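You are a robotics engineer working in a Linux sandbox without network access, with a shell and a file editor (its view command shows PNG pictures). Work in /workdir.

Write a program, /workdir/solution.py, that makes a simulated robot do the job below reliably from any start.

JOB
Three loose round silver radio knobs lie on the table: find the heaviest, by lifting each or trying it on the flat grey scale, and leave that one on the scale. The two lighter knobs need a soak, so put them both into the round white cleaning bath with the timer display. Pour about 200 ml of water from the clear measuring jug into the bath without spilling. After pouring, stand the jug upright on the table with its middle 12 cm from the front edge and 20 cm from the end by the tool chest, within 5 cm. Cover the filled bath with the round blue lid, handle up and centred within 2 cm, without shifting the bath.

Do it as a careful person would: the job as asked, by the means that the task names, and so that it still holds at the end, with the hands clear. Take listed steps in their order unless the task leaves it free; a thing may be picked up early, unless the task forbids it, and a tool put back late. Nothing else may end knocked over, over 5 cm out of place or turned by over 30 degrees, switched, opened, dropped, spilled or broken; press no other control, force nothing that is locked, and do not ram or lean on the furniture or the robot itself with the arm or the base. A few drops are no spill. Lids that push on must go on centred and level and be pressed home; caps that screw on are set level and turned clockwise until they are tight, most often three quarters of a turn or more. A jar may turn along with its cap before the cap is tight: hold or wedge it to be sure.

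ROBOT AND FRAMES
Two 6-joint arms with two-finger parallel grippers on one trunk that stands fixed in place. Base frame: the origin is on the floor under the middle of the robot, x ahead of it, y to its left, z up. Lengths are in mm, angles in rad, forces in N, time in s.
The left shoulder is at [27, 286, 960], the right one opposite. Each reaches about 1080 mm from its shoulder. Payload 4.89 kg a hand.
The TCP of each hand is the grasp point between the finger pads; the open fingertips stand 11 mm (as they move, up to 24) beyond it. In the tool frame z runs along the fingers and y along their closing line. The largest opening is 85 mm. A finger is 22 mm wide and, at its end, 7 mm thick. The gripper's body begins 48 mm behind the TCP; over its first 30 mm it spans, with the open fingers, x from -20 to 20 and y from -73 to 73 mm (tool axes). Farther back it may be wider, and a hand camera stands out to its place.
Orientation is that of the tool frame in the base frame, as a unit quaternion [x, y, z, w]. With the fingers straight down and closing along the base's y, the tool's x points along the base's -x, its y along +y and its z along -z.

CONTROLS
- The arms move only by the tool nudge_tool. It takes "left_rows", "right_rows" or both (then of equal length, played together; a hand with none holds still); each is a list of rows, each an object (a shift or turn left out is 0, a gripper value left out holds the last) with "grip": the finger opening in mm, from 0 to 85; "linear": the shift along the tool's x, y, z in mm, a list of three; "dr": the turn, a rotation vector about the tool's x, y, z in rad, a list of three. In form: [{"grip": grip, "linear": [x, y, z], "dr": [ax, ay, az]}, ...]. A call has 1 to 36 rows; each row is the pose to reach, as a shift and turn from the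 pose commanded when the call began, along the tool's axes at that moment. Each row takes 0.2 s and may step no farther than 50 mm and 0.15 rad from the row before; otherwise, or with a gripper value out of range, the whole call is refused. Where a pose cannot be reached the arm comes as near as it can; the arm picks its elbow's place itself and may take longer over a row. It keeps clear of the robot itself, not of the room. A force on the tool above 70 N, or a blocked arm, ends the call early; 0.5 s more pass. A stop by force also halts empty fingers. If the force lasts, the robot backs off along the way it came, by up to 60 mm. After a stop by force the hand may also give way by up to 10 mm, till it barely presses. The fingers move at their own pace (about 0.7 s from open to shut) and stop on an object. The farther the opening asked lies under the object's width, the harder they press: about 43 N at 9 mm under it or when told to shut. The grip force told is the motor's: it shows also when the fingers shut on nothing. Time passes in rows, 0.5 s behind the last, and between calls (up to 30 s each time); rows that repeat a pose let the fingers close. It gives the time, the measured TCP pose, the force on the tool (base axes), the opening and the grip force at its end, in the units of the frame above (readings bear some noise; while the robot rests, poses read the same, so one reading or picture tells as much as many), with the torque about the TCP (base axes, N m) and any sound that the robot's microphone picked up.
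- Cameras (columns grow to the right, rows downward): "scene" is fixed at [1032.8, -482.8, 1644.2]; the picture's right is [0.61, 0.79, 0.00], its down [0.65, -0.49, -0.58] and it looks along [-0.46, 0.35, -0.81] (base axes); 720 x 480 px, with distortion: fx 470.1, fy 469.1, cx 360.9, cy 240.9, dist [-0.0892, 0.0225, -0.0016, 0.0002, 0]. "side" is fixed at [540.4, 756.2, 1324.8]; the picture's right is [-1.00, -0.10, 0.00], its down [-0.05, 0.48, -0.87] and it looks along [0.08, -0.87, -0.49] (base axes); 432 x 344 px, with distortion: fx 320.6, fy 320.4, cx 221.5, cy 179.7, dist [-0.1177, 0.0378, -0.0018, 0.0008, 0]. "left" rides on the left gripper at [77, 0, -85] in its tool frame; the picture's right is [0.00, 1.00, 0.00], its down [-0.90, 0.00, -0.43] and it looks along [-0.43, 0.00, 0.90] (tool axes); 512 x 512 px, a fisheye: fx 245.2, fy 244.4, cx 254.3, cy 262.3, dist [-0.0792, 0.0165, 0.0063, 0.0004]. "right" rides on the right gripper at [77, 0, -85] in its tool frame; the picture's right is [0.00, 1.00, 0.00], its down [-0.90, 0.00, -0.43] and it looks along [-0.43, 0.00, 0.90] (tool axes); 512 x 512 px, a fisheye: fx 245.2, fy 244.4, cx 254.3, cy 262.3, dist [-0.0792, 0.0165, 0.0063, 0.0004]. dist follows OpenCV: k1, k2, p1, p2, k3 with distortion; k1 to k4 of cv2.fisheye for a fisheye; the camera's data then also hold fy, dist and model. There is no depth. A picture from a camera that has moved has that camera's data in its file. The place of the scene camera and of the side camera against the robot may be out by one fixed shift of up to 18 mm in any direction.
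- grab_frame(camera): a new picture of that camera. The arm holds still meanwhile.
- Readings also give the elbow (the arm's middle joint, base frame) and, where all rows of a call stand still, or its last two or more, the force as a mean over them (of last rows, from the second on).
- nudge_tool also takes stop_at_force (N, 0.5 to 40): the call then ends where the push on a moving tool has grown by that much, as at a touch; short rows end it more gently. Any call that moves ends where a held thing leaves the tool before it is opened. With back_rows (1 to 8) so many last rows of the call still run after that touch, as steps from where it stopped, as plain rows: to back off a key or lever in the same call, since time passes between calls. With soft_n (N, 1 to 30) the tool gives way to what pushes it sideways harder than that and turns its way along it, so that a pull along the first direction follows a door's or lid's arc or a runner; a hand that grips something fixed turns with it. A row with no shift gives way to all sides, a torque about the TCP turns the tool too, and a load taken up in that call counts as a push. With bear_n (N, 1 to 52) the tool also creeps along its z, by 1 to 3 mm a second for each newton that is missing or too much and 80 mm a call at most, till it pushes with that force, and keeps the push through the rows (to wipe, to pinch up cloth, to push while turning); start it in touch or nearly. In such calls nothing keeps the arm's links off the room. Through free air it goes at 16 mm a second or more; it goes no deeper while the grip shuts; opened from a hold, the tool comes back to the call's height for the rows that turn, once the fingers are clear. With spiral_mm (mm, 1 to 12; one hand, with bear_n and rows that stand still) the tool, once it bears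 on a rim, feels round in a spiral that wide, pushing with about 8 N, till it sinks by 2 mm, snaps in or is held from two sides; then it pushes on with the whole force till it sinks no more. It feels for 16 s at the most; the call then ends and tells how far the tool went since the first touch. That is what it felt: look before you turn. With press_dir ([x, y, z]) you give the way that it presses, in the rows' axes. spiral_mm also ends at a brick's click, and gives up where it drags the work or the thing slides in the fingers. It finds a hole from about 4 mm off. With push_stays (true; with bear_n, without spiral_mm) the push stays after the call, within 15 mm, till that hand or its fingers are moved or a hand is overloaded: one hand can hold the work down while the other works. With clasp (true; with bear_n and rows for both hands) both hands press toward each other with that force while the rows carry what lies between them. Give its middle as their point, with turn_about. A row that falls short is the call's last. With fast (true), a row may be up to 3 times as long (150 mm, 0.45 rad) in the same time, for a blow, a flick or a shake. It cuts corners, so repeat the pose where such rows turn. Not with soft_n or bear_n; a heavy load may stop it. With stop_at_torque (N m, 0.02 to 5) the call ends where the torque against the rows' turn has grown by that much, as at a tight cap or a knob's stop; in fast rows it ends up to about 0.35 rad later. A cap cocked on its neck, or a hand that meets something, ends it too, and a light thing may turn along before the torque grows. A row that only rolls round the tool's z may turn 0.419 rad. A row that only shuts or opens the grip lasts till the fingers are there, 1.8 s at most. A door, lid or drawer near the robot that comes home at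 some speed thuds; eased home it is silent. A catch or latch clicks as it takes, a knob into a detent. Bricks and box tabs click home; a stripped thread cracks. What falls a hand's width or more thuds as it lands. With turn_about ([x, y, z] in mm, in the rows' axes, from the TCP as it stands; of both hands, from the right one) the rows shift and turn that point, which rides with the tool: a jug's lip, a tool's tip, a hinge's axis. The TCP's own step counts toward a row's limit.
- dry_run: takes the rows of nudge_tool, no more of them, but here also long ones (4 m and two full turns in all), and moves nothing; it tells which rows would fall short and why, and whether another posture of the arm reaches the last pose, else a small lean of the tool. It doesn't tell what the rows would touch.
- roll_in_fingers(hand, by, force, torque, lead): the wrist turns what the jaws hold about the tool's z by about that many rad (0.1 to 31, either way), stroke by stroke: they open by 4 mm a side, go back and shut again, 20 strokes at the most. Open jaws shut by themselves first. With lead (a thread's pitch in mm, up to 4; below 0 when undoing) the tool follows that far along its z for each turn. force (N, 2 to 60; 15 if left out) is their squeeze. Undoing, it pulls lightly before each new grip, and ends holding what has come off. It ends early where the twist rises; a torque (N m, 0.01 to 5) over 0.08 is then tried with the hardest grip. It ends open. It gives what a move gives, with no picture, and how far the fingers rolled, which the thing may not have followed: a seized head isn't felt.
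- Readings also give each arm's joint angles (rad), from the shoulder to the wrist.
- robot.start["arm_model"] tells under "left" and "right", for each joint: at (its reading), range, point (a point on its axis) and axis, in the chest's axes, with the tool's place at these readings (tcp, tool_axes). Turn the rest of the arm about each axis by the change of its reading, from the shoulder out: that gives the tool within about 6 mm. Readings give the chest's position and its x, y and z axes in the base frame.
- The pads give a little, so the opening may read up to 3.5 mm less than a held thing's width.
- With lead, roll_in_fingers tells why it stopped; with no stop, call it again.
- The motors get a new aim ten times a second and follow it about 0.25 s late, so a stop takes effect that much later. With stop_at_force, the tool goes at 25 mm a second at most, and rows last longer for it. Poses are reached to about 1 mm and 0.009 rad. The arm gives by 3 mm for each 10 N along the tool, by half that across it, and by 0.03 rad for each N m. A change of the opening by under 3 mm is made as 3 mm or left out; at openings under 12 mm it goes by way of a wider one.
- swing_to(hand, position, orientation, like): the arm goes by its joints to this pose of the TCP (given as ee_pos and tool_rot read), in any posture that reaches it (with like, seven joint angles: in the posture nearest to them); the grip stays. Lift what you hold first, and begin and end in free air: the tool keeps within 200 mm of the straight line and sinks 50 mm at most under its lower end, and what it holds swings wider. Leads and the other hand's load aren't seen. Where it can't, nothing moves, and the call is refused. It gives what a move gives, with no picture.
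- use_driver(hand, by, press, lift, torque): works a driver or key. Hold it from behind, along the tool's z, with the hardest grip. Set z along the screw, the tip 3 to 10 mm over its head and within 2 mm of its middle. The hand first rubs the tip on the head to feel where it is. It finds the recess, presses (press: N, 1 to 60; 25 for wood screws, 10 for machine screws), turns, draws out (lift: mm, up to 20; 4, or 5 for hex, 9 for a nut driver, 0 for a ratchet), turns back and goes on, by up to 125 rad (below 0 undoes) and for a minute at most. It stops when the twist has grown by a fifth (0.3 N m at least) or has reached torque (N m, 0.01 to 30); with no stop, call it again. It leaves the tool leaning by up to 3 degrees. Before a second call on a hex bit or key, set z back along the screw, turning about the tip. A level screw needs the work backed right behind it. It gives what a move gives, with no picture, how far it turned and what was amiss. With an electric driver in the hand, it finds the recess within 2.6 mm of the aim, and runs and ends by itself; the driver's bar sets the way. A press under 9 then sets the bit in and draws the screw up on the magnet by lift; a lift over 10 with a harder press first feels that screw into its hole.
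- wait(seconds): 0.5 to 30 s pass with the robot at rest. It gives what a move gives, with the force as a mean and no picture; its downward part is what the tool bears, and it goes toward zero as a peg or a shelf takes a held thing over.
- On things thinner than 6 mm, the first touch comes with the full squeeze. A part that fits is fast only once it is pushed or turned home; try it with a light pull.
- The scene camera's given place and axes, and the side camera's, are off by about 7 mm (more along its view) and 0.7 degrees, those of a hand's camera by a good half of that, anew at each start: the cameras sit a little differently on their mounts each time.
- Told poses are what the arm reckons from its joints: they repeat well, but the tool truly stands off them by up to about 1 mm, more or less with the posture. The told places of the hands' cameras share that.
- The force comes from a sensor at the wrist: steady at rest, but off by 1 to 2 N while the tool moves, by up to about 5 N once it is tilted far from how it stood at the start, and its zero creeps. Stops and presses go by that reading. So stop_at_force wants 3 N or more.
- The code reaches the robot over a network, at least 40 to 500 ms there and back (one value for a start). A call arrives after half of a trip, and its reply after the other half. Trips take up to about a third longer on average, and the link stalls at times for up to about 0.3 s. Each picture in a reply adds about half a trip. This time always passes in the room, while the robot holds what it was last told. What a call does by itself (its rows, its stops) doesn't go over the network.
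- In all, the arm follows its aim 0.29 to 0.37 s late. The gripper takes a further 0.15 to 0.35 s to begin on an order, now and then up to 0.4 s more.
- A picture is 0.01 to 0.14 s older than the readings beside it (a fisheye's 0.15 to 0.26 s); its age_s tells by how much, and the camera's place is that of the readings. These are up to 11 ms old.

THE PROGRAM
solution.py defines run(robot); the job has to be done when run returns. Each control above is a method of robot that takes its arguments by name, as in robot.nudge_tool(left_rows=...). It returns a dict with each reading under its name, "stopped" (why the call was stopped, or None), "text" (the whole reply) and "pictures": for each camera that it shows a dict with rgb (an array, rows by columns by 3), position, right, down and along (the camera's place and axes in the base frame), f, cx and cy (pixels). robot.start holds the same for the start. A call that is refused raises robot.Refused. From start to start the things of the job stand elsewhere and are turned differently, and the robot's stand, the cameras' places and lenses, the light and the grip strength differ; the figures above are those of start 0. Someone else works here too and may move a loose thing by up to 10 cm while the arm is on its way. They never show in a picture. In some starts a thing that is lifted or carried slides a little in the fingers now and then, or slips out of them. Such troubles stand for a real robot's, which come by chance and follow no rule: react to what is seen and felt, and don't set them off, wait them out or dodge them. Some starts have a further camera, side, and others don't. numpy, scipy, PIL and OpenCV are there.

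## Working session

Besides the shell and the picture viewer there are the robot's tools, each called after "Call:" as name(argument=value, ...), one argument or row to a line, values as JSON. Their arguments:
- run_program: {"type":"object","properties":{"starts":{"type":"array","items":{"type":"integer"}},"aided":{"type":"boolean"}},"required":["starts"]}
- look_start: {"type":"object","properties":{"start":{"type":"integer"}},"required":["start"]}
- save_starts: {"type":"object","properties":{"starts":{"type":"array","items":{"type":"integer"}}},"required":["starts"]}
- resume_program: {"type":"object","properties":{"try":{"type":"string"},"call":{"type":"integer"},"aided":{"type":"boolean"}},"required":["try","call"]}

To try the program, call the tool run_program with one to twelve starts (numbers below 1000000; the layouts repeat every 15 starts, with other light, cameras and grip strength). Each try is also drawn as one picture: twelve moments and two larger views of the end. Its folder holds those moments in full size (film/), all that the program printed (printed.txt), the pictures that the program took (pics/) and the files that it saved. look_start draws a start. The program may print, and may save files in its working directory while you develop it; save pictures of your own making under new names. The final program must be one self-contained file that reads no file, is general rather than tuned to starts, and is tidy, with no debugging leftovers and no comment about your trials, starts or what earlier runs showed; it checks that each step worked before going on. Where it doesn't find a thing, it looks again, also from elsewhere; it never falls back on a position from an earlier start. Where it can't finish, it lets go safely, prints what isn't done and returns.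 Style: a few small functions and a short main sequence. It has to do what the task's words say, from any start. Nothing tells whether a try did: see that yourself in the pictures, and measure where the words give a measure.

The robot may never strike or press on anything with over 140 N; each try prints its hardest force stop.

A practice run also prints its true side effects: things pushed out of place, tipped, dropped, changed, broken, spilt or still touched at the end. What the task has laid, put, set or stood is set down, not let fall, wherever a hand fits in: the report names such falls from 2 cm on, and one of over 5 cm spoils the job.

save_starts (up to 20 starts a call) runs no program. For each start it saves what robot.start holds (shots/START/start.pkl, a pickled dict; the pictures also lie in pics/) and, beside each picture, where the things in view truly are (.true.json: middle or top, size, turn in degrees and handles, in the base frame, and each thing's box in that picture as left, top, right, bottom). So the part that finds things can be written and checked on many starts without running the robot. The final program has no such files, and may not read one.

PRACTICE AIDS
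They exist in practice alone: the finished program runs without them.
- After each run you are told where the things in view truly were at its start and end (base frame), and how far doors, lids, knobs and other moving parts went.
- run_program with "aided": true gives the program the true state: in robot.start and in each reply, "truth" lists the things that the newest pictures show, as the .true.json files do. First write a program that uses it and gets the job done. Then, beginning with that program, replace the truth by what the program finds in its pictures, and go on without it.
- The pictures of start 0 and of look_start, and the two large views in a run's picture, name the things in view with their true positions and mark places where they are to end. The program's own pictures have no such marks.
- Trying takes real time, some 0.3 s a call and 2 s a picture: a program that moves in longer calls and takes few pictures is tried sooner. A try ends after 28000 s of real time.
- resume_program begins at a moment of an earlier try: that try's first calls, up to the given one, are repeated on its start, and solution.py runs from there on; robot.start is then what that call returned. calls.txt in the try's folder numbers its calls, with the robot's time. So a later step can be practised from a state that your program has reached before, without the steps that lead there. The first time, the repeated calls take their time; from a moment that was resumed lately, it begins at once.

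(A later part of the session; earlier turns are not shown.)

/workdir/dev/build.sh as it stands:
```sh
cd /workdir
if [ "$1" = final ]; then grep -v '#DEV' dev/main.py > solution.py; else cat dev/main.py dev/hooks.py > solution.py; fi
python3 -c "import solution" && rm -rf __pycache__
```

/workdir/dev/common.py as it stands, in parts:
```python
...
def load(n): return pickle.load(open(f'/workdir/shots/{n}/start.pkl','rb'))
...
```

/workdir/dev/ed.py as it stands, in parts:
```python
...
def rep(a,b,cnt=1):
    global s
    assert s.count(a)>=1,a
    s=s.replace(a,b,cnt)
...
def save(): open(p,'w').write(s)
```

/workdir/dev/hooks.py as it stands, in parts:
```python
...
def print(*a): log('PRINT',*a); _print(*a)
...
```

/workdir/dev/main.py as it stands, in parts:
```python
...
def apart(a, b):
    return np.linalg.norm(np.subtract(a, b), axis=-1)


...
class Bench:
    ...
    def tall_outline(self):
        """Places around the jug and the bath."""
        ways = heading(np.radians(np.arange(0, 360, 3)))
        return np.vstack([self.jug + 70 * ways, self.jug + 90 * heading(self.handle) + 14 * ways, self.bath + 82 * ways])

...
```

```bash
cd /workdir; sed -n 330,640p dev/main.py
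```

```text
        self.rotation = Rotation.from_quat(reply[f"{self.side}_tool_rot"])
        self.opening = reply[f"{self.side}_gripper_width"]

    def play(self, rows, **options):
        """Plays the rows; tells whether a touch that was asked for ended them."""
        try:
            reply = self.robot.nudge_tool(**{f"{self.side}_rows": rows}, **options)
        except self.robot.Refused as refusal:
            raise Trouble(refusal) from refusal
        self.read(reply)
        stopped = reply["stopped"] or ""
        if self.taken_at and ("left the tool" in stopped or self.opening < 1):
            self.taken_at = None
            raise Slip("the held thing slipped out")
        if stopped and not options:
            raise Trouble(stopped)
        return bool(stopped)

    def move(self, position, rotation=None, speed=150, spin=0.45, **options):
        """Eases along a straight line (mm/s, rad/s), never turning the wrist past its back."""
        rotation = self.rotation if rotation is None else rotation
        first, last = (np.r_[p, (r * DOWN).as_rotvec()] for p, r in ((self.position, self.rotation), (position, rotation)))
        count = int(max(apart(first[:3], last[:3]) / speed, apart(first[3:], last[3:]) / spin) / 0.2) + 1
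        shares = np.minimum(np.arange(1, count + 2) / count, 1)
        poses = first + np.outer(shares if options else (1 - np.cos(np.pi * shares)) / 2, last - first)
        for chunk in np.array_split(poses, len(poses) // 36 + 1):
            back = self.rotation.inv()
            rows = [{"linear": back.apply(pose[:3] - self.position).tolist(),
                     "dr": (back * Rotation.from_rotvec(pose[3:]) * DOWN).as_rotvec().tolist()} for pose in chunk]
            if self.play(rows, **options):
                return True
        if apart(self.position, position) > 8:
            raise Trouble(f"the hand fell short of {np.round(position)}")
        return False

    def grip(self, opening):
        if opening:
            self.taken_at = None
        self.play([{"grip": float(min(opening, 85))}])

    def rise(self, height=TRAVEL, speed=120):
        if self.position[2] < height - 10:
            self.move(at(self.position[:2], height), speed=speed)

    def lower(self, position):
        """Goes straight down until it touches something. Gives how far short of the position that was."""
        if not self.move(position + [0, 0, 20], speed=25, stop_at_force=5):
            self.move(position, speed=12, stop_at_force=5)
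        return self.position[2] - position[2]

    def reach(self, position, rotation, opening):
        """Puts the open fingers around a thing from above. Tells whether they got there without a touch."""
        self.move(at(position[:2], max(TRAVEL, position[2] + 40)), rotation)
        self.grip(opening)
        touched = self.lower(position) > 3
        if touched:
            self.move(self.position + [0, 0, 4])
        return not touched

    def take(self, least, most):
        """Shuts the fingers on a thing whose width is known within bounds."""
        opening = self.opening
        self.grip(0)
        width = self.opening
        if not least < width < most:
            self.grip(opening)
            raise Trouble(f"the fingers shut to {width:.0f} mm")
        self.taken_at = (self.position, self.rotation)

    def let_go(self):
        """Puts what the hand holds back where it was taken, and clears the table."""
        if self.taken_at:
            position, rotation = self.taken_at
            height = max(position[2] + 145, TRAVEL)
            self.rise(height)
            self.move(at(position[:2], height), rotation, speed=80, spin=0.3)
            self.lower(position)
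            self.grip(self.opening + 15)
        self.rise()

    def view(self):
        return View(self.robot.grab_frame(camera=self.side)["pictures"][self.side], self.opening, self.mount)

    def look_down_on(self, place, height=TRAVEL + 85, yaw=0.0):
        """A view from as straight above a place as the arm reaches; far out, the hand stays beside the camera."""
        if apart(place, ARM_BASE) > 810:
            yaw = bearing(place) + np.pi / 2
        self.rise()
        camera = at(ARM_BASE + min(apart(place, ARM_BASE), 912) * heading(bearing(place)), height)
        rotation = pointing_down(camera - (turned(yaw) * DOWN).apply(CAMERA), yaw)
        self.move(camera - rotation.apply(CAMERA + self.mount[:3] @ CAMERA_AXES), rotation)
        if not self.taken_at and self.opening < 80:
            self.grip(85)
        return self.view()


def retried(step):
    """Gives a step four tries, and puts back what the hand holds between them."""
    @wraps(step)
    def trying(bench, *arguments):
        for _ in range(3):
            try:
                return step(bench, *arguments)
            except Trouble as trouble:
                print(f"{step.__name__}: {trouble}; trying again")
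                bench.hand.let_go()
        return step(bench, *arguments)
    return trying


# ---------------------------------------------------------------- finding

@dataclass(eq=False)
class Knob:
    place: np.ndarray = None
    radius: float = None
    view: View = None  # the last one from straight above
    home: tuple = None  # the place on the table and the hand's turn at which it was picked up
    grams: int = None
    fallen: bool = False


class Bench:
    """Where the things were last seen, and the ways to find each of them."""
    LOOKOUTS = [((130, 130), 0), ((150, 450), 0), ((330, 330), 0), ((480, 200), 1.6), ((300, 60), 1.2), ((370, 500), -1.2)]

    def __init__(self, hand):
        self.hand = hand
        self.corner = self.lid = self.lid_floor = self.display = self.bath = self.jug = self.level = self.handle = None
        self.knobs = []
        self.slide = 0  # how far the jug has slid down in the fingers

    def search(self, name, last, suggest, inspect):
        """Inspects the last known place and the one under the hand, then what several lookouts suggest."""
        near = self.hand.position[:2]
        if last is not None and (inspect(last) or apart(near, last) > 100 and inspect(near)):
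            return
        for place, yaw in sorted(self.LOOKOUTS, key=lambda lookout: apart(self.corner + lookout[0], near)):
            view = self.hand.look_down_on(self.corner + place, TABLE + 370, yaw)
            suggested = [spot for spot in suggest(view) if self.may_hold(name, spot)]
            log('suggest', name, place, [(s - self.corner).round().tolist() for s in suggested])  #DEV
            if any(inspect(spot) for spot in suggested[:3]):
                return
        raise Trouble(f"the {name} is nowhere to be seen")

    def may_hold(self, name, place):
        """Whether a place is on the table and within reach, and the thing sought there is not a part of the lid."""
        on_lid = name != "lid" and apart(place, self.lid) < 35
        return min(place - self.corner) > 5 and apart(place, ARM_BASE) < 980 and not on_lid

    def floor(self, place):
        """The height of what a knob at the place would lie on."""
        if apart(place, self.bath) < BATH_RADIUS:
            return BATH_FLOOR
        return PAN if all(abs(place - self.display - [84, 0]) < [110, 85]) else TABLE

    def find_corner(self):
        for place in ([480, -200], [380, -320], [560, -80]):
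            self.corner = table_corner(self.hand.look_down_on(place, TABLE + 440))
            if self.corner is not None:
                return
        raise Trouble("the table's corner is nowhere to be seen")

    def find_lid(self):
        """Finds the lid; from straight above, its size also tells the height at which it lies."""
        def inspect(place):
            for _ in range(3):
                view = self.hand.look_down_on(place, TABLE + 290)
                maps = {floor: circle_scores(view, floor + LID_EDGE, LID_RADIUS, bluish=True) for floor in TABLE + np.arange(-16, 136, 8)}
                floor = max(maps, key=lambda floor: maps[floor][1].max())
                centre = next(peaks(*maps[floor], 0.41), None)
                if centre is None:
                    return False
                centre, radius, share, _ = trace_circle(view, centre, floor + LID_EDGE, LID_RADIUS, 8)
                floor += (view.position[2] - floor - LID_EDGE) * (1 - LID_RADIUS / radius)
                log('lid', centre.round(1), round(floor, 1), round(share, 2), round(max(m[1].max() for m in maps.values()), 2))  #DEV
                if share > 0.5 and apart(centre, place) < 25:
                    self.lid, self.lid_floor = centre, floor
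                    return True
                if not self.may_hold("lid", centre):
                    return False
                place = centre
        self.search("lid", self.lid, lambda view: peaks(*circle_scores(view, TABLE + LID_EDGE, LID_RADIUS, bluish=True), 0.2, 60), inspect)

    @retried
    def calibrate(self):
        """Finds how the camera sits on its mount by looking at the lid from four sides."""
        self.find_lid()
        sightings = []
        for offset, height, yaw in (([20, -150], 330, 0), ([140, -90], 420, 0), ([30, 0], 270, -1.1), ([30, 0], 270, 1.1)):
            view = self.hand.look_down_on(self.lid + offset, TABLE + height, yaw)
            _, _, share, points = trace_circle(view, self.lid, TABLE + LID_EDGE, LID_RADIUS, 20)
            if share < 0.5:
                raise Trouble("the lid is not where it was")
            sightings.append((view, points))
        self.hand.mount, self.lid = fit_mount(sightings, self.lid)

    def find_scale(self):
        def inspect(place):
            reading = read_display(self.hand.look_down_on(place), place)
            log('scale', reading)  #DEV
            if reading:
                self.display = reading[0]
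                return True
        self.search("scale", self.display, lambda view: peaks(*display_scores(view, view.position[:2], 330), 0.5, 60), inspect)

    def sight_bath(self, view, near, least):
        """Takes the bath's place from a view, if that shows enough of its rim."""
        for place in peaks(*circle_scores(view, BATH_RIM, BATH_RADIUS, bluish=False), 0.4 * least):
            centre, radius, share, _ = trace_circle(view, place, BATH_RIM, BATH_RADIUS, 7)
            log('bath', centre.round(1), round(radius, 1), round(share, 2))  #DEV
            if share > least and abs(radius - BATH_RADIUS) < 2.5 and apart(centre, near) < 120:
                self.bath = centre
                return True

    def find_bath(self):
        def inspect(place):
            return self.sight_bath(self.hand.look_down_on(place, BATH_RIM + 170), place, 0.75)
        self.search("bath", self.bath, lambda view: peaks(*circle_scores(view, BATH_RIM, BATH_RADIUS, bluish=False), 0.3), inspect)

    def find_jug(self):
        """Finds the jug by its water: from straight above, the size of the surface also tells its level."""
        def inspect(place):
            for _ in range(3):
                view = self.hand.look_down_on(place)
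                centre, radius, share, _ = trace_circle(view, place, TABLE + 50, 50, 14)
                spread = radius / (view.position[2] - TABLE - 50)
                level = brentq(lambda h: jug_radius(h) - spread * (view.position[2] - TABLE - h), -1e4, 1e4)
                log('jug', centre.round(1), round(level, 1), round(share, 2), round(volume_below(level)))  #DEV
                if share < 0.6 or not 0 < level < 100:
                    return False
                if share > 0.8 and apart(centre, place) < 5:
                    self.jug, self.level = centre, level
                    return True
                place = centre

        def suggest(view):
            maps = [circle_scores(view, TABLE + level, jug_radius(level), bluish=True) for level in range(15, 80, 9)]
            return peaks(maps[0][0], np.max([scores for _, scores in maps], 0), 0.3, 50)
        self.search("jug", self.jug, suggest, inspect)

    @retried
    def find_jug_and_handle(self):
        self.find_jug()
        views = []
        for offset, yaw in (([0, 0], 0), ([-30, 30], 0), ([-30, -30], 0), ([30, -20], 1.6), ([-20, -30], 1.6), ([25, 25], -1.6)):
            views.append(self.hand.look_down_on(self.jug + offset, yaw=yaw))
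            self.handle = handle_direction(views, self.jug) if len(views) > 2 else None
            if self.handle is not None:
                return
        raise Trouble("the jug's handle does not show")

    def knob_sightings(self, knob, view, floor, span, least):
        """The places and radii of what could be this knob, best first."""
        radii = [knob.radius] if knob.radius else KNOB_RADII
        maps = [(fallen_knob_scores if knob.fallen else knob_scores)(view, floor, span, radius) for radius in radii]
        places, scores = maps[0][0], np.array([scores for _, scores in maps])
        for place in peaks(places, scores.max(0), least):
            if self.may_hold("knob", place) and all(other is knob or apart(other.place, place) > 20 for other in self.knobs):
                if span < 200: log('knob', place.round(1), floor, scores[:, apart(places, place) < 4].max(1).round(2))  #DEV
                yield place, radii[scores[:, apart(places, place) < 4].max(1).argmax()]

    def inspect_knob(self, knob, place):
        for _ in range(3):
            view = self.hand.look_down_on(place, self.floor(place) + 270)
            sightings = list(self.knob_sightings(knob, view, self.floor(place), 130, 0.40 if knob.radius else 0.45))
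            if not sightings:
                return False
            spot, radius = min(sightings, key=lambda sighting: apart(sighting[0], place))
            if apart(spot, place) < 20:
                knob.place, knob.radius, knob.view = spot, radius, view
                return True
            place = spot

    def find_knob(self, knob):
        def suggest(view):
            return [place for place, _ in self.knob_sightings(knob, view, TABLE, 300, 0.33 if knob.radius else 0.40)]
        self.search("knob", knob.place, suggest, lambda place: self.inspect_knob(knob, place))

    @retried
    def find_knobs(self):
        while len(self.knobs) < 3:
            knob = Knob()
            self.find_knob(knob)
            self.knobs.append(knob)
        self.knobs = [knob for knob in self.knobs[::-1] if self.inspect_knob(knob, knob.place)]
        if len(self.knobs) < 3:
            raise Trouble("a knob is not where it was")

    def tall_outline(self):
        """Places around the jug and the bath."""
        ways = heading(np.radians(np.arange(0, 360, 3)))
        return np.vstack([self.jug + 70 * ways, self.jug + 90 * heading(self.handle) + 14 * ways, self.bath + 82 * ways])

    def low_outline(self, knob):
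        """Places near a knob where other things lie."""
        places, colours = knob.view.plan(knob.place, self.floor(knob.place) + 10, 90, 2)
        red = colours[..., 0]
        taken = (red < np.nanpercentile(red, 60) - 0.5) & (apart(places, knob.place) > knob.radius + 6)
        for other in self.knobs:
            taken |= (other is not knob) & (apart(places, other.place) < other.radius)
        return places[taken]


def box_clearance(outline, place, yaw, half_size, shift=0):
    """How far the outline stays from a box around the hand, shifted toward the camera."""
    local = (outline - place) @ np.array([heading(yaw), heading(yaw + np.pi / 2)]).T + [shift, 0]
    return (abs(local) - half_size).max(1).min(initial=100)


def roomiest_turn(place, opening, low, tall, leans=(0,)):
```

```bash
cd /workdir; sed -n 640,960p dev/main.py; cat dev/hooks.py; cat dev/ed.py
```

```text
def roomiest_turn(place, opening, low, tall, leans=(0,)):
    """The hand's yaw, and its lean toward the camera, that keep its fingers off low things and the rest off tall ones."""
    def room(turn):
        yaw, lean = turn
        fingers = box_clearance(np.vstack([low, tall]), place, yaw, (12, opening / 2 + 12))
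        body = box_clearance(tall, place, yaw, (40, 70), 110 * lean)
        camera = box_clearance(tall, place, yaw, (83, 30), 110 * lean + 27)
        return min(fingers, 8) + min(body, camera, 20) - abs(yaw) - 40 * lean
    return max(product(np.radians(np.arange(-110, 151, 10)), leans), key=room)


# ---------------------------------------------------------------- handling

@contextmanager
def knob_in_hand(bench, knob):
    """Takes a knob that has just been seen, and notes the place should it slip out."""
    floor, opening = bench.floor(knob.place), 2 * knob.radius + 16
    yaw, lean = roomiest_turn(knob.place, opening, bench.low_outline(knob), bench.tall_outline(), leans=(0, 0.4))
    rotation = pointing_down(at(knob.place, TRAVEL), yaw) * Rotation.from_rotvec([0, -lean, 0])
    bench.hand.reach(at(knob.place - 28 * lean * heading(yaw), floor + FINGERTIPS + 5 * lean), rotation, opening)
    bench.hand.take(15, 2 * knob.radius + 3)
    if floor == TABLE:
        knob.home = knob.place, yaw
    try:
        yield
    except Slip:
        knob.place, knob.fallen = bench.hand.position[:2], True
        raise


def carry_knob(bench, place, yaw):
    """Brings the held knob over a place, no higher than the things on the way call for."""
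    way = np.linspace(bench.hand.position[:2], place)
    room = apart(way[:, None], bench.tall_outline()).min()
    height = TABLE + np.interp(room, [40, 55, 115, 130], [175, 110, 100, 75])
    bench.hand.rise(height)
    bench.hand.move(at(place, height), pointing_down(at(place, TRAVEL), yaw))


def lay_knob(bench, knob, spots, yaw):
    """Sets the held knob down on the first of the spots that is free."""
    hand = bench.hand
    for spot in spots:
        carry_knob(bench, spot, yaw)
        if hand.lower(at(spot, bench.floor(spot) + FINGERTIPS)) < 15:
            hand.grip(hand.opening + (8 if bench.floor(spot) == BATH_FLOOR else 16))
            knob.place = spot
            return
    raise Trouble("there is no room for the knob")


@retried
def weigh_knob(bench, knob):
    bench.find_knob(knob)
    with knob_in_hand(bench, knob):
        lay_knob(bench, knob, [bench.display + PAN_FROM_DISPLAY], 0)
    readings = []
    for _ in range(5):
        bench.hand.robot.wait(seconds=0.5)
        readings.append((read_display(bench.hand.view(), bench.display) or (None, 0))[1])
        if readings[-1] and readings[-1] in readings[:-1]:
            knob.grams = readings[-1]
            print(f"The {2 * knob.radius:.0f} mm knob weighs {knob.grams} g")
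            return
    bench.find_scale()
    raise Trouble("the scale shows no steady weight")


@retried
def return_knob(bench, knob):
    bench.find_knob(knob)
    if bench.floor(knob.place) == PAN:
        place, yaw = knob.home
        with knob_in_hand(bench, knob):
            lay_knob(bench, knob, place + [[0, 0], [45, 0], [0, -45]], yaw)


@retried
def soak_knob(bench, knob, side):
    bench.find_knob(knob)
    if bench.floor(knob.place) != BATH_FLOOR:
        yaw = bearing(bench.bath)
        with knob_in_hand(bench, knob):
            carry_knob(bench, bench.bath, yaw)
            if not bench.sight_bath(bench.hand.view(), bench.bath, 0.45):
                bench.find_bath()
            lay_knob(bench, knob, bench.bath + np.outer([side, -side], (knob.radius + 3) * heading(yaw)), yaw)
        bench.find_knob(knob)
    if bench.floor(knob.place) != BATH_FLOOR:
        raise Trouble("the knob is not in the bath")


def jug_hold(bench):
    """The hand's position and turn in the jug's frame: it pinches the wall right beside the handle."""
    side = -1 if -2.7 < bench.handle < 0 else 1
    around = turned(0.62 * side)
    rotation = around * Rotation.from_rotvec([0, JUG_FLARE, 0]) * turned(-side * np.pi / 2) * DOWN
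    return around.apply(JUG_GRIP + [0, 0, bench.slide]), rotation


def held_jug(bench):
    """The foot and the turn of the jug in the hand."""
    grip, hold = jug_hold(bench)
    jug = bench.hand.rotation * hold.inv()
    return bench.hand.position - jug.apply(grip), jug


def watch_jug(bench):
    """Takes a view and checks in it that the upright jug still sits well in the fingers."""
    view = bench.hand.view()
    bench.slide = jug_slide(view, held_jug(bench)[0] + [0, 0, bench.slide + bench.level], jug_radius(bench.level))
    note(bench.hand, f'watch {bench.slide}')  #DEV
    if bench.slide > 18:
        raise Trouble(f"the jug has slid {bench.slide} mm in the fingers")
    return view


def pick_jug(bench):
    hand = bench.hand
    bench.find_jug_and_handle()
    bench.slide = 0
    jug, (grip, hold) = turned(bench.handle), jug_hold(bench)
    arrived = hand.reach(at(bench.jug, TABLE) + jug.apply(grip), jug * hold, 26)
    centre, _, share, _ = trace_circle(hand.view(), bench.jug, TABLE + bench.level, jug_radius(bench.level), 6)
    log('jug at grip', (centre - bench.jug).round(1), round(share, 2), arrived)  #DEV
    if not arrived or share < 0.4 or apart(centre, bench.jug) > 4:
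        raise Trouble("the jug is no longer between the fingers")
    hand.take(1, 9)
    hand.rise(BATH_RIM + 25 + JUG_GRIP[2], speed=70)
    watch_jug(bench)


def tip_jug(bench, tilt, beyond, above, swing=0, **pace):
    """Tips the jug toward the robot, its spout so far past the bath's middle and over its rim."""
    grip, hold = jug_hold(bench)
    facing = turned(bearing(bench.bath) - 0.1)
    jug = facing * turned(-np.copysign(swing, grip[1])) * Rotation.from_rotvec([0, -tilt, 0])
    spout = at(bench.bath, BATH_RIM) + facing.apply([beyond, np.copysign(60 * swing, grip[1]), above])
    bench.hand.move(spout + jug.apply(grip - JUG_SPOUT), jug * hold, **pace)


def tip_over_bath(bench, tilt, **pace):
    degrees, *path = np.transpose(SPOUT_PATH)
    tip_jug(bench, tilt, *(np.interp(np.degrees(tilt), degrees, values) for values in path), **pace)


@retried
def pour(bench, keep):
    """Tips the jug over the bath until so many millilitres are left in it, and rights it again."""
    hand = bench.hand
    bench.find_bath()
    pick_jug(bench)
    ready = min(0.8, tilt_keeping(volume_below(bench.level)) - 0.13)
    tip_jug(bench, 0, -190, 185, swing=0.85, speed=90, spin=0.4)
    if not bench.sight_bath(watch_jug(bench), bench.bath, 0.5):
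        raise Trouble("the bath is not where it was")
    tip_jug(bench, ready - 0.05, -35, 145, speed=70, spin=0.25)
    try:
        tip_over_bath(bench, ready, speed=45)
        tip_over_bath(bench, tilt_keeping(keep) - JUG_SAG, spin=0.06)
        hand.robot.wait(seconds=4)
        note(hand, f'final {np.degrees(tilt_keeping(keep)):.1f} keep {keep:.0f}')  #DEV
    finally:
        tip_over_bath(bench, ready, spin=0.25)
        tip_jug(bench, ready - 0.05, -35, 145, speed=70)
        tip_jug(bench, 0, -210, 185, speed=80, spin=0.3)


@retried
def carry_lid(bench, place, floor):
    hand = bench.hand
    bench.find_lid()
    tall, height = bench.tall_outline(), TRAVEL + 20
    rotation = pointing_down(at(place, height), roomiest_turn(bench.lid, 45, tall, tall)[0])
    hand.reach(at(bench.lid, bench.lid_floor + LID_GRIP), rotation, 45)
    hand.take(15, 30)
    note(hand, 'lid held')  #DEV
    aside = (bench.lid + place) / 2 - bench.jug
    hand.rise(height)
    hand.move(at(bench.jug + aside * max(1, 230 / apart(aside, 0)), height))
    hand.move(at(place, height))
    if hand.lower(at(place, floor + LID_GRIP)) > 2 and floor == LID_SEAT:
        note(hand, 'lid touch')  #DEV
        hand.play([{}] * 3, bear_n=5, spiral_mm=4, press_dir=rotation.inv().apply([0, 0, -1]).tolist())
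    hand.grip(45)
    note(hand, 'lid down')  #DEV
    bench.lid = place
    bench.find_lid()
    if apart(bench.lid, place) > 8 or not -8 < bench.lid_floor - floor < 2.5:
        raise Trouble("the lid does not lie where it should")


# ---------------------------------------------------------------- the steps

def survey_the_bench(bench):
    bench.find_corner()
    bench.calibrate()
    bench.find_scale()
    bench.find_bath()
    bench.find_corner()
    bench.find_jug_and_handle()
    bench.find_knobs()


def weigh_the_knobs(bench):
    bench.knobs.sort(key=lambda knob: knob.radius)
    for knob in bench.knobs:
        weigh_knob(bench, knob)
        if knob is not bench.knobs[-1] or knob.grams < max(other.grams for other in bench.knobs):
            return_knob(bench, knob)
    bench.knobs.sort(key=lambda knob: knob.grams)


def leave_the_heaviest_on_the_scale(bench):
    heaviest = bench.knobs[-1]
    bench.find_knob(heaviest)
    if apart(heaviest.place, bench.display + PAN_FROM_DISPLAY) > 45:
        weigh_knob(bench, heaviest)


def soak_the_lighter_knobs(bench):
    soak_knob(bench, bench.knobs[0], 1)
    soak_knob(bench, bench.knobs[1], -1)


def make_room_for_the_jug(bench):
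    bench.find_lid()
    goal = bench.corner + JUG_GOAL
    if apart(bench.lid, goal) < LID_RADIUS + JUG_FOOT + 10:
        carry_lid(bench, goal + (bench.lid - goal) * 165 / apart(bench.lid, goal), TABLE)


def pour_the_water(bench):
    bench.find_jug()
    full = volume_below(bench.level)
    for extra in (0, 0, 15):
        pour(bench, full - WATER - extra)
        stand_the_jug(bench)
        poured = full - volume_below(bench.level)
        print(f"{poured:.0f} ml poured")
        if poured > 0.93 * WATER:
            return
    raise Trouble(f"only {poured:.0f} ml came out")


@retried
def stand_the_jug(bench):
    hand, goal = bench.hand, bench.corner + JUG_GOAL
    if not hand.taken_at:
        bench.find_jug()
        if apart(bench.jug, goal) < 25:
            return
        pick_jug(bench)
    grip, hold = jug_hold(bench)
    hand.move(at(goal + grip[:2], hand.position[2]), hold, speed=100, spin=0.4)
    if hand.lower(at(goal, TABLE - 8) + grip) > 36:
        raise Trouble("something lies where the jug is to stand")
    note(hand, 'stood')  #DEV
    hand.grip(26)
    bench.jug = goal
    bench.find_jug()
    if apart(bench.jug, goal) > 25:
        raise Trouble("the jug does not stand where it should")


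def cover_the_bath(bench):
    bench.find_bath()
    carry_lid(bench, bench.bath, LID_SEAT)


def check_and_withdraw(bench):
    leave_the_heaviest_on_the_scale(bench)
    stand_the_jug(bench)
    bench.hand.rise(TABLE + 350)


def run(robot):
    bench = Bench(Hand(robot, "right"))
    steps = [survey_the_bench, weigh_the_knobs, leave_the_heaviest_on_the_scale, soak_the_lighter_knobs,
             make_room_for_the_jug, pour_the_water, stand_the_jug, cover_the_bath, check_and_withdraw]
    try:
        Hand(robot, "left").move(LEFT_REST)
        while steps:
            steps[0](bench)
            log('done', steps[0].__name__)  #DEV
            del steps[0]
    except Trouble as trouble:
        print(f"Stopped: {trouble}. Not done: {', '.join(step.__name__.replace('_', ' ') for step in steps)}")
        with suppress(Trouble):
            bench.hand.let_go()


# ---- development hooks
import pickle as _pk
_S={'t':0,'views':[],'lines':[],'reply':None}
def log(*a):
    _S['lines'].append(f"[{_S['t']:.0f} v{len(_S['views'])-1}] "+' '.join(map(str,a)))
def _tr(names):
    t=(_S['reply'] or {}).get('truth') or []
    t=t['things'] if isinstance(t,dict) else t
    return [(u['name'],u.get('centre'),u.get('tilt')) for u in t if any(n in u['name'] for n in names)]
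def note(hand,tag):
    r=_S['reply']
    log(tag,hand.position.round(1),'tilt',np.degrees(np.arccos(min(1,-hand.rotation.apply([0,0,1])[2]))).round(2),'w',hand.opening,'gf',r.get('right_grasp_force'),'f',r.get('right_ft_force'),'tq',r.get('right_wrist_torque'),_tr(['bath lid'] if 'lid' in tag else ['jug']))
class _Robot:
    def __init__(s,r): s._r=r; s.start=r.start; s.Refused=r.Refused
    def __getattr__(s,n):
        def call(**k):
            r=getattr(s._r,n)(**k)
            if n!='grab_frame':
                _S['reply']=r; _S['t']=r.get('time',_S['t'])
                if r.get('stopped'): log('STOP',r['stopped'][:90],r.get('right_ee_pos'),r.get('right_ft_force'))
                for l in r['text'].split('\n'):
                    if 'sound' in l.lower() or 'heard' in l.lower(): log('SOUND',l[:100])
            return r
        return call
_view=Hand.view
def _logged_view(self):
    v=_view(self); _S['views'].append((v.picture,self.opening,self.mount.copy(),_S['t'],self.position,self.rotation.as_quat())); return v
Hand.view=_logged_view
_print=print
def print(*a): log('PRINT',*a); _print(*a)
_run=run
def run(robot):
    try: _run(_Robot(robot))
    finally:
        log('end'); open('log.txt','w').write('\n'.join(_S['lines'])+'\n'); _pk.dump(_S['views'],open('views.pkl','wb'))
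p='/workdir/dev/main.py'; s=open(p).read()
def rep(a,b,cnt=1):
    global s
    assert s.count(a)>=1,a
    s=s.replace(a,b,cnt)
def between(a,b,new):
    global s
    i=s.index(a); j=s.index(b,i) if b else len(s)
    s=s[:i]+new+s[j:]
def save(): open(p,'w').write(s)
```

```bash
cd /workdir; ls; ls shots | head -40; python3 - <<'E'
import json,glob
f=sorted(glob.glob('shots/0/pics/*scene*.true.json'))[0]
d=json.load(open(f))
t=d['things'] if isinstance(d,dict) else d
for u in t: print({k:v for k,v in u.items() if k!='box'})
E
diff <(sed -n '/^def carry_knob/,/^def lay_knob/p' dev/main_024.py) <(sed -n '/^def carry_knob/,/^def lay_knob/p' dev/main.py)
```

```text
dev
pics
runs
shots
solution.py
start0
0
1
10
11
12
13
14
15
16
17
18
19
2
3
4
5
6
7
8
9
{'name': 'pulled tuning knob', 'centre': [671.0, 38.0, 749.0], 'size': [41.0, 41.0, 19.0], 'yaw': -180.0, 'tilt': 0, 'foot_top_z': [740.0, 759.0]}
{'name': 'parts scale pan', 'top': [513.0, 220.0, 758.0], 'size': [146.0, 140.0], 'yaw': -90.0}
{'name': 'pulled tone knob', 'centre': [620.0, -46.0, 749.0], 'size': [29.0, 29.0, 19.0], 'yaw': 174.0, 'tilt': 0, 'foot_top_z': [740.0, 759.0]}
{'name': 'ultrasonic bath', 'centre': [892.0, -140.0, 800.0], 'size': [160.0, 184.0, 120.0], 'yaw': -180.0, 'tilt': 0, 'foot_top_z': [740.0, 860.0]}
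{'name': 'pulled tone knob', 'centre': [603.0, -150.0, 749.0], 'size': [29.0, 29.0, 19.0], 'yaw': 22.0, 'tilt': 0, 'foot_top_z': [740.0, 759.0]}
{'name': 'water jug', 'centre': [469.0, -279.0, 812.0], 'size': [173.0, 120.0, 145.0], 'yaw': -87.0, 'tilt': 0, 'foot_top_z': [740.0, 885.0], 'handles': [[474.0, -359.0, 820.0]]}
{'name': 'table end', 'top': [480.0, -180.0, 740.0], 'size': [320.0, 180.0], 'yaw': -90.0}
{'name': 'bath lid', 'centre': [478.0, 31.0, 756.0], 'size': [158.0, 158.0, 32.0], 'yaw': -94.0, 'tilt': 0, 'foot_top_z': [740.0, 772.0], 'handles': [[478.0, 31.0, 768.0]]}
{'name': 'parts scale', 'centre': [495.0, 220.0, 749.0], 'size': [170.0, 220.0, 18.0], 'yaw': -90.0, 'tilt': 0, 'foot_top_z': [740.0, 758.0]}
{'name': 'parts scale tare button', 'centre': [409.0, 165.0, 759.0], 'handles': [[409.0, 165.0, 761.0]], 'moves': 'slides', 'axis': [0.0, 0.0, -1.0], 'now': -0.0, 'shut_open': [0.0, 2.0]}
{'name': 'sorting tray', 'centre': [678.0, 215.0, 750.0], 'size': [220.0, 90.0, 20.0], 'yaw': -90.0, 'tilt': 0, 'foot_top_z': [740.0, 760.0]}
{'name': 'sponge', 'centre': [620.0, -270.0, 756.0], 'corners': [[663.0, -302.0, 743.0], [633.0, -218.0, 743.0], [576.0, -238.0, 757.0], [607.0, -322.0, 769.0]], 'top_z': 772.0}
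3,4c3,5
<     way = np.linspace(bench.hand.position[:2], place, 12)
<     height = TABLE + 80 if apart(way[:, None], bench.tall_outline()).min() > 115 else TRAVEL - 10
---
>     way = np.linspace(bench.hand.position[:2], place)
>     room = apart(way[:, None], bench.tall_outline()).min()
>     height = TABLE + np.interp(room, [40, 55, 115, 130], [175, 110, 100, 75])
```

```bash
cd /workdir/dev; python3 - <<'E'
from ed import *
rep("""    room = apart(way[:, None], bench.tall_outline()).min()
""","""    room = apart(way[:, None], np.vstack([bench.tall_outline(), bench.bath])).min()
""")
save()
E
cp main.py main_027.py; cd ..; sh dev/build.sh; tail -5 solution.py
```

```text
_run=run
def run(robot):
    try: _run(_Robot(robot))
    finally:
        log('end'); open('log.txt','w').write('\n'.join(_S['lines'])+'\n'); _pk.dump(_S['views'],open('views.pkl','wb'))
```

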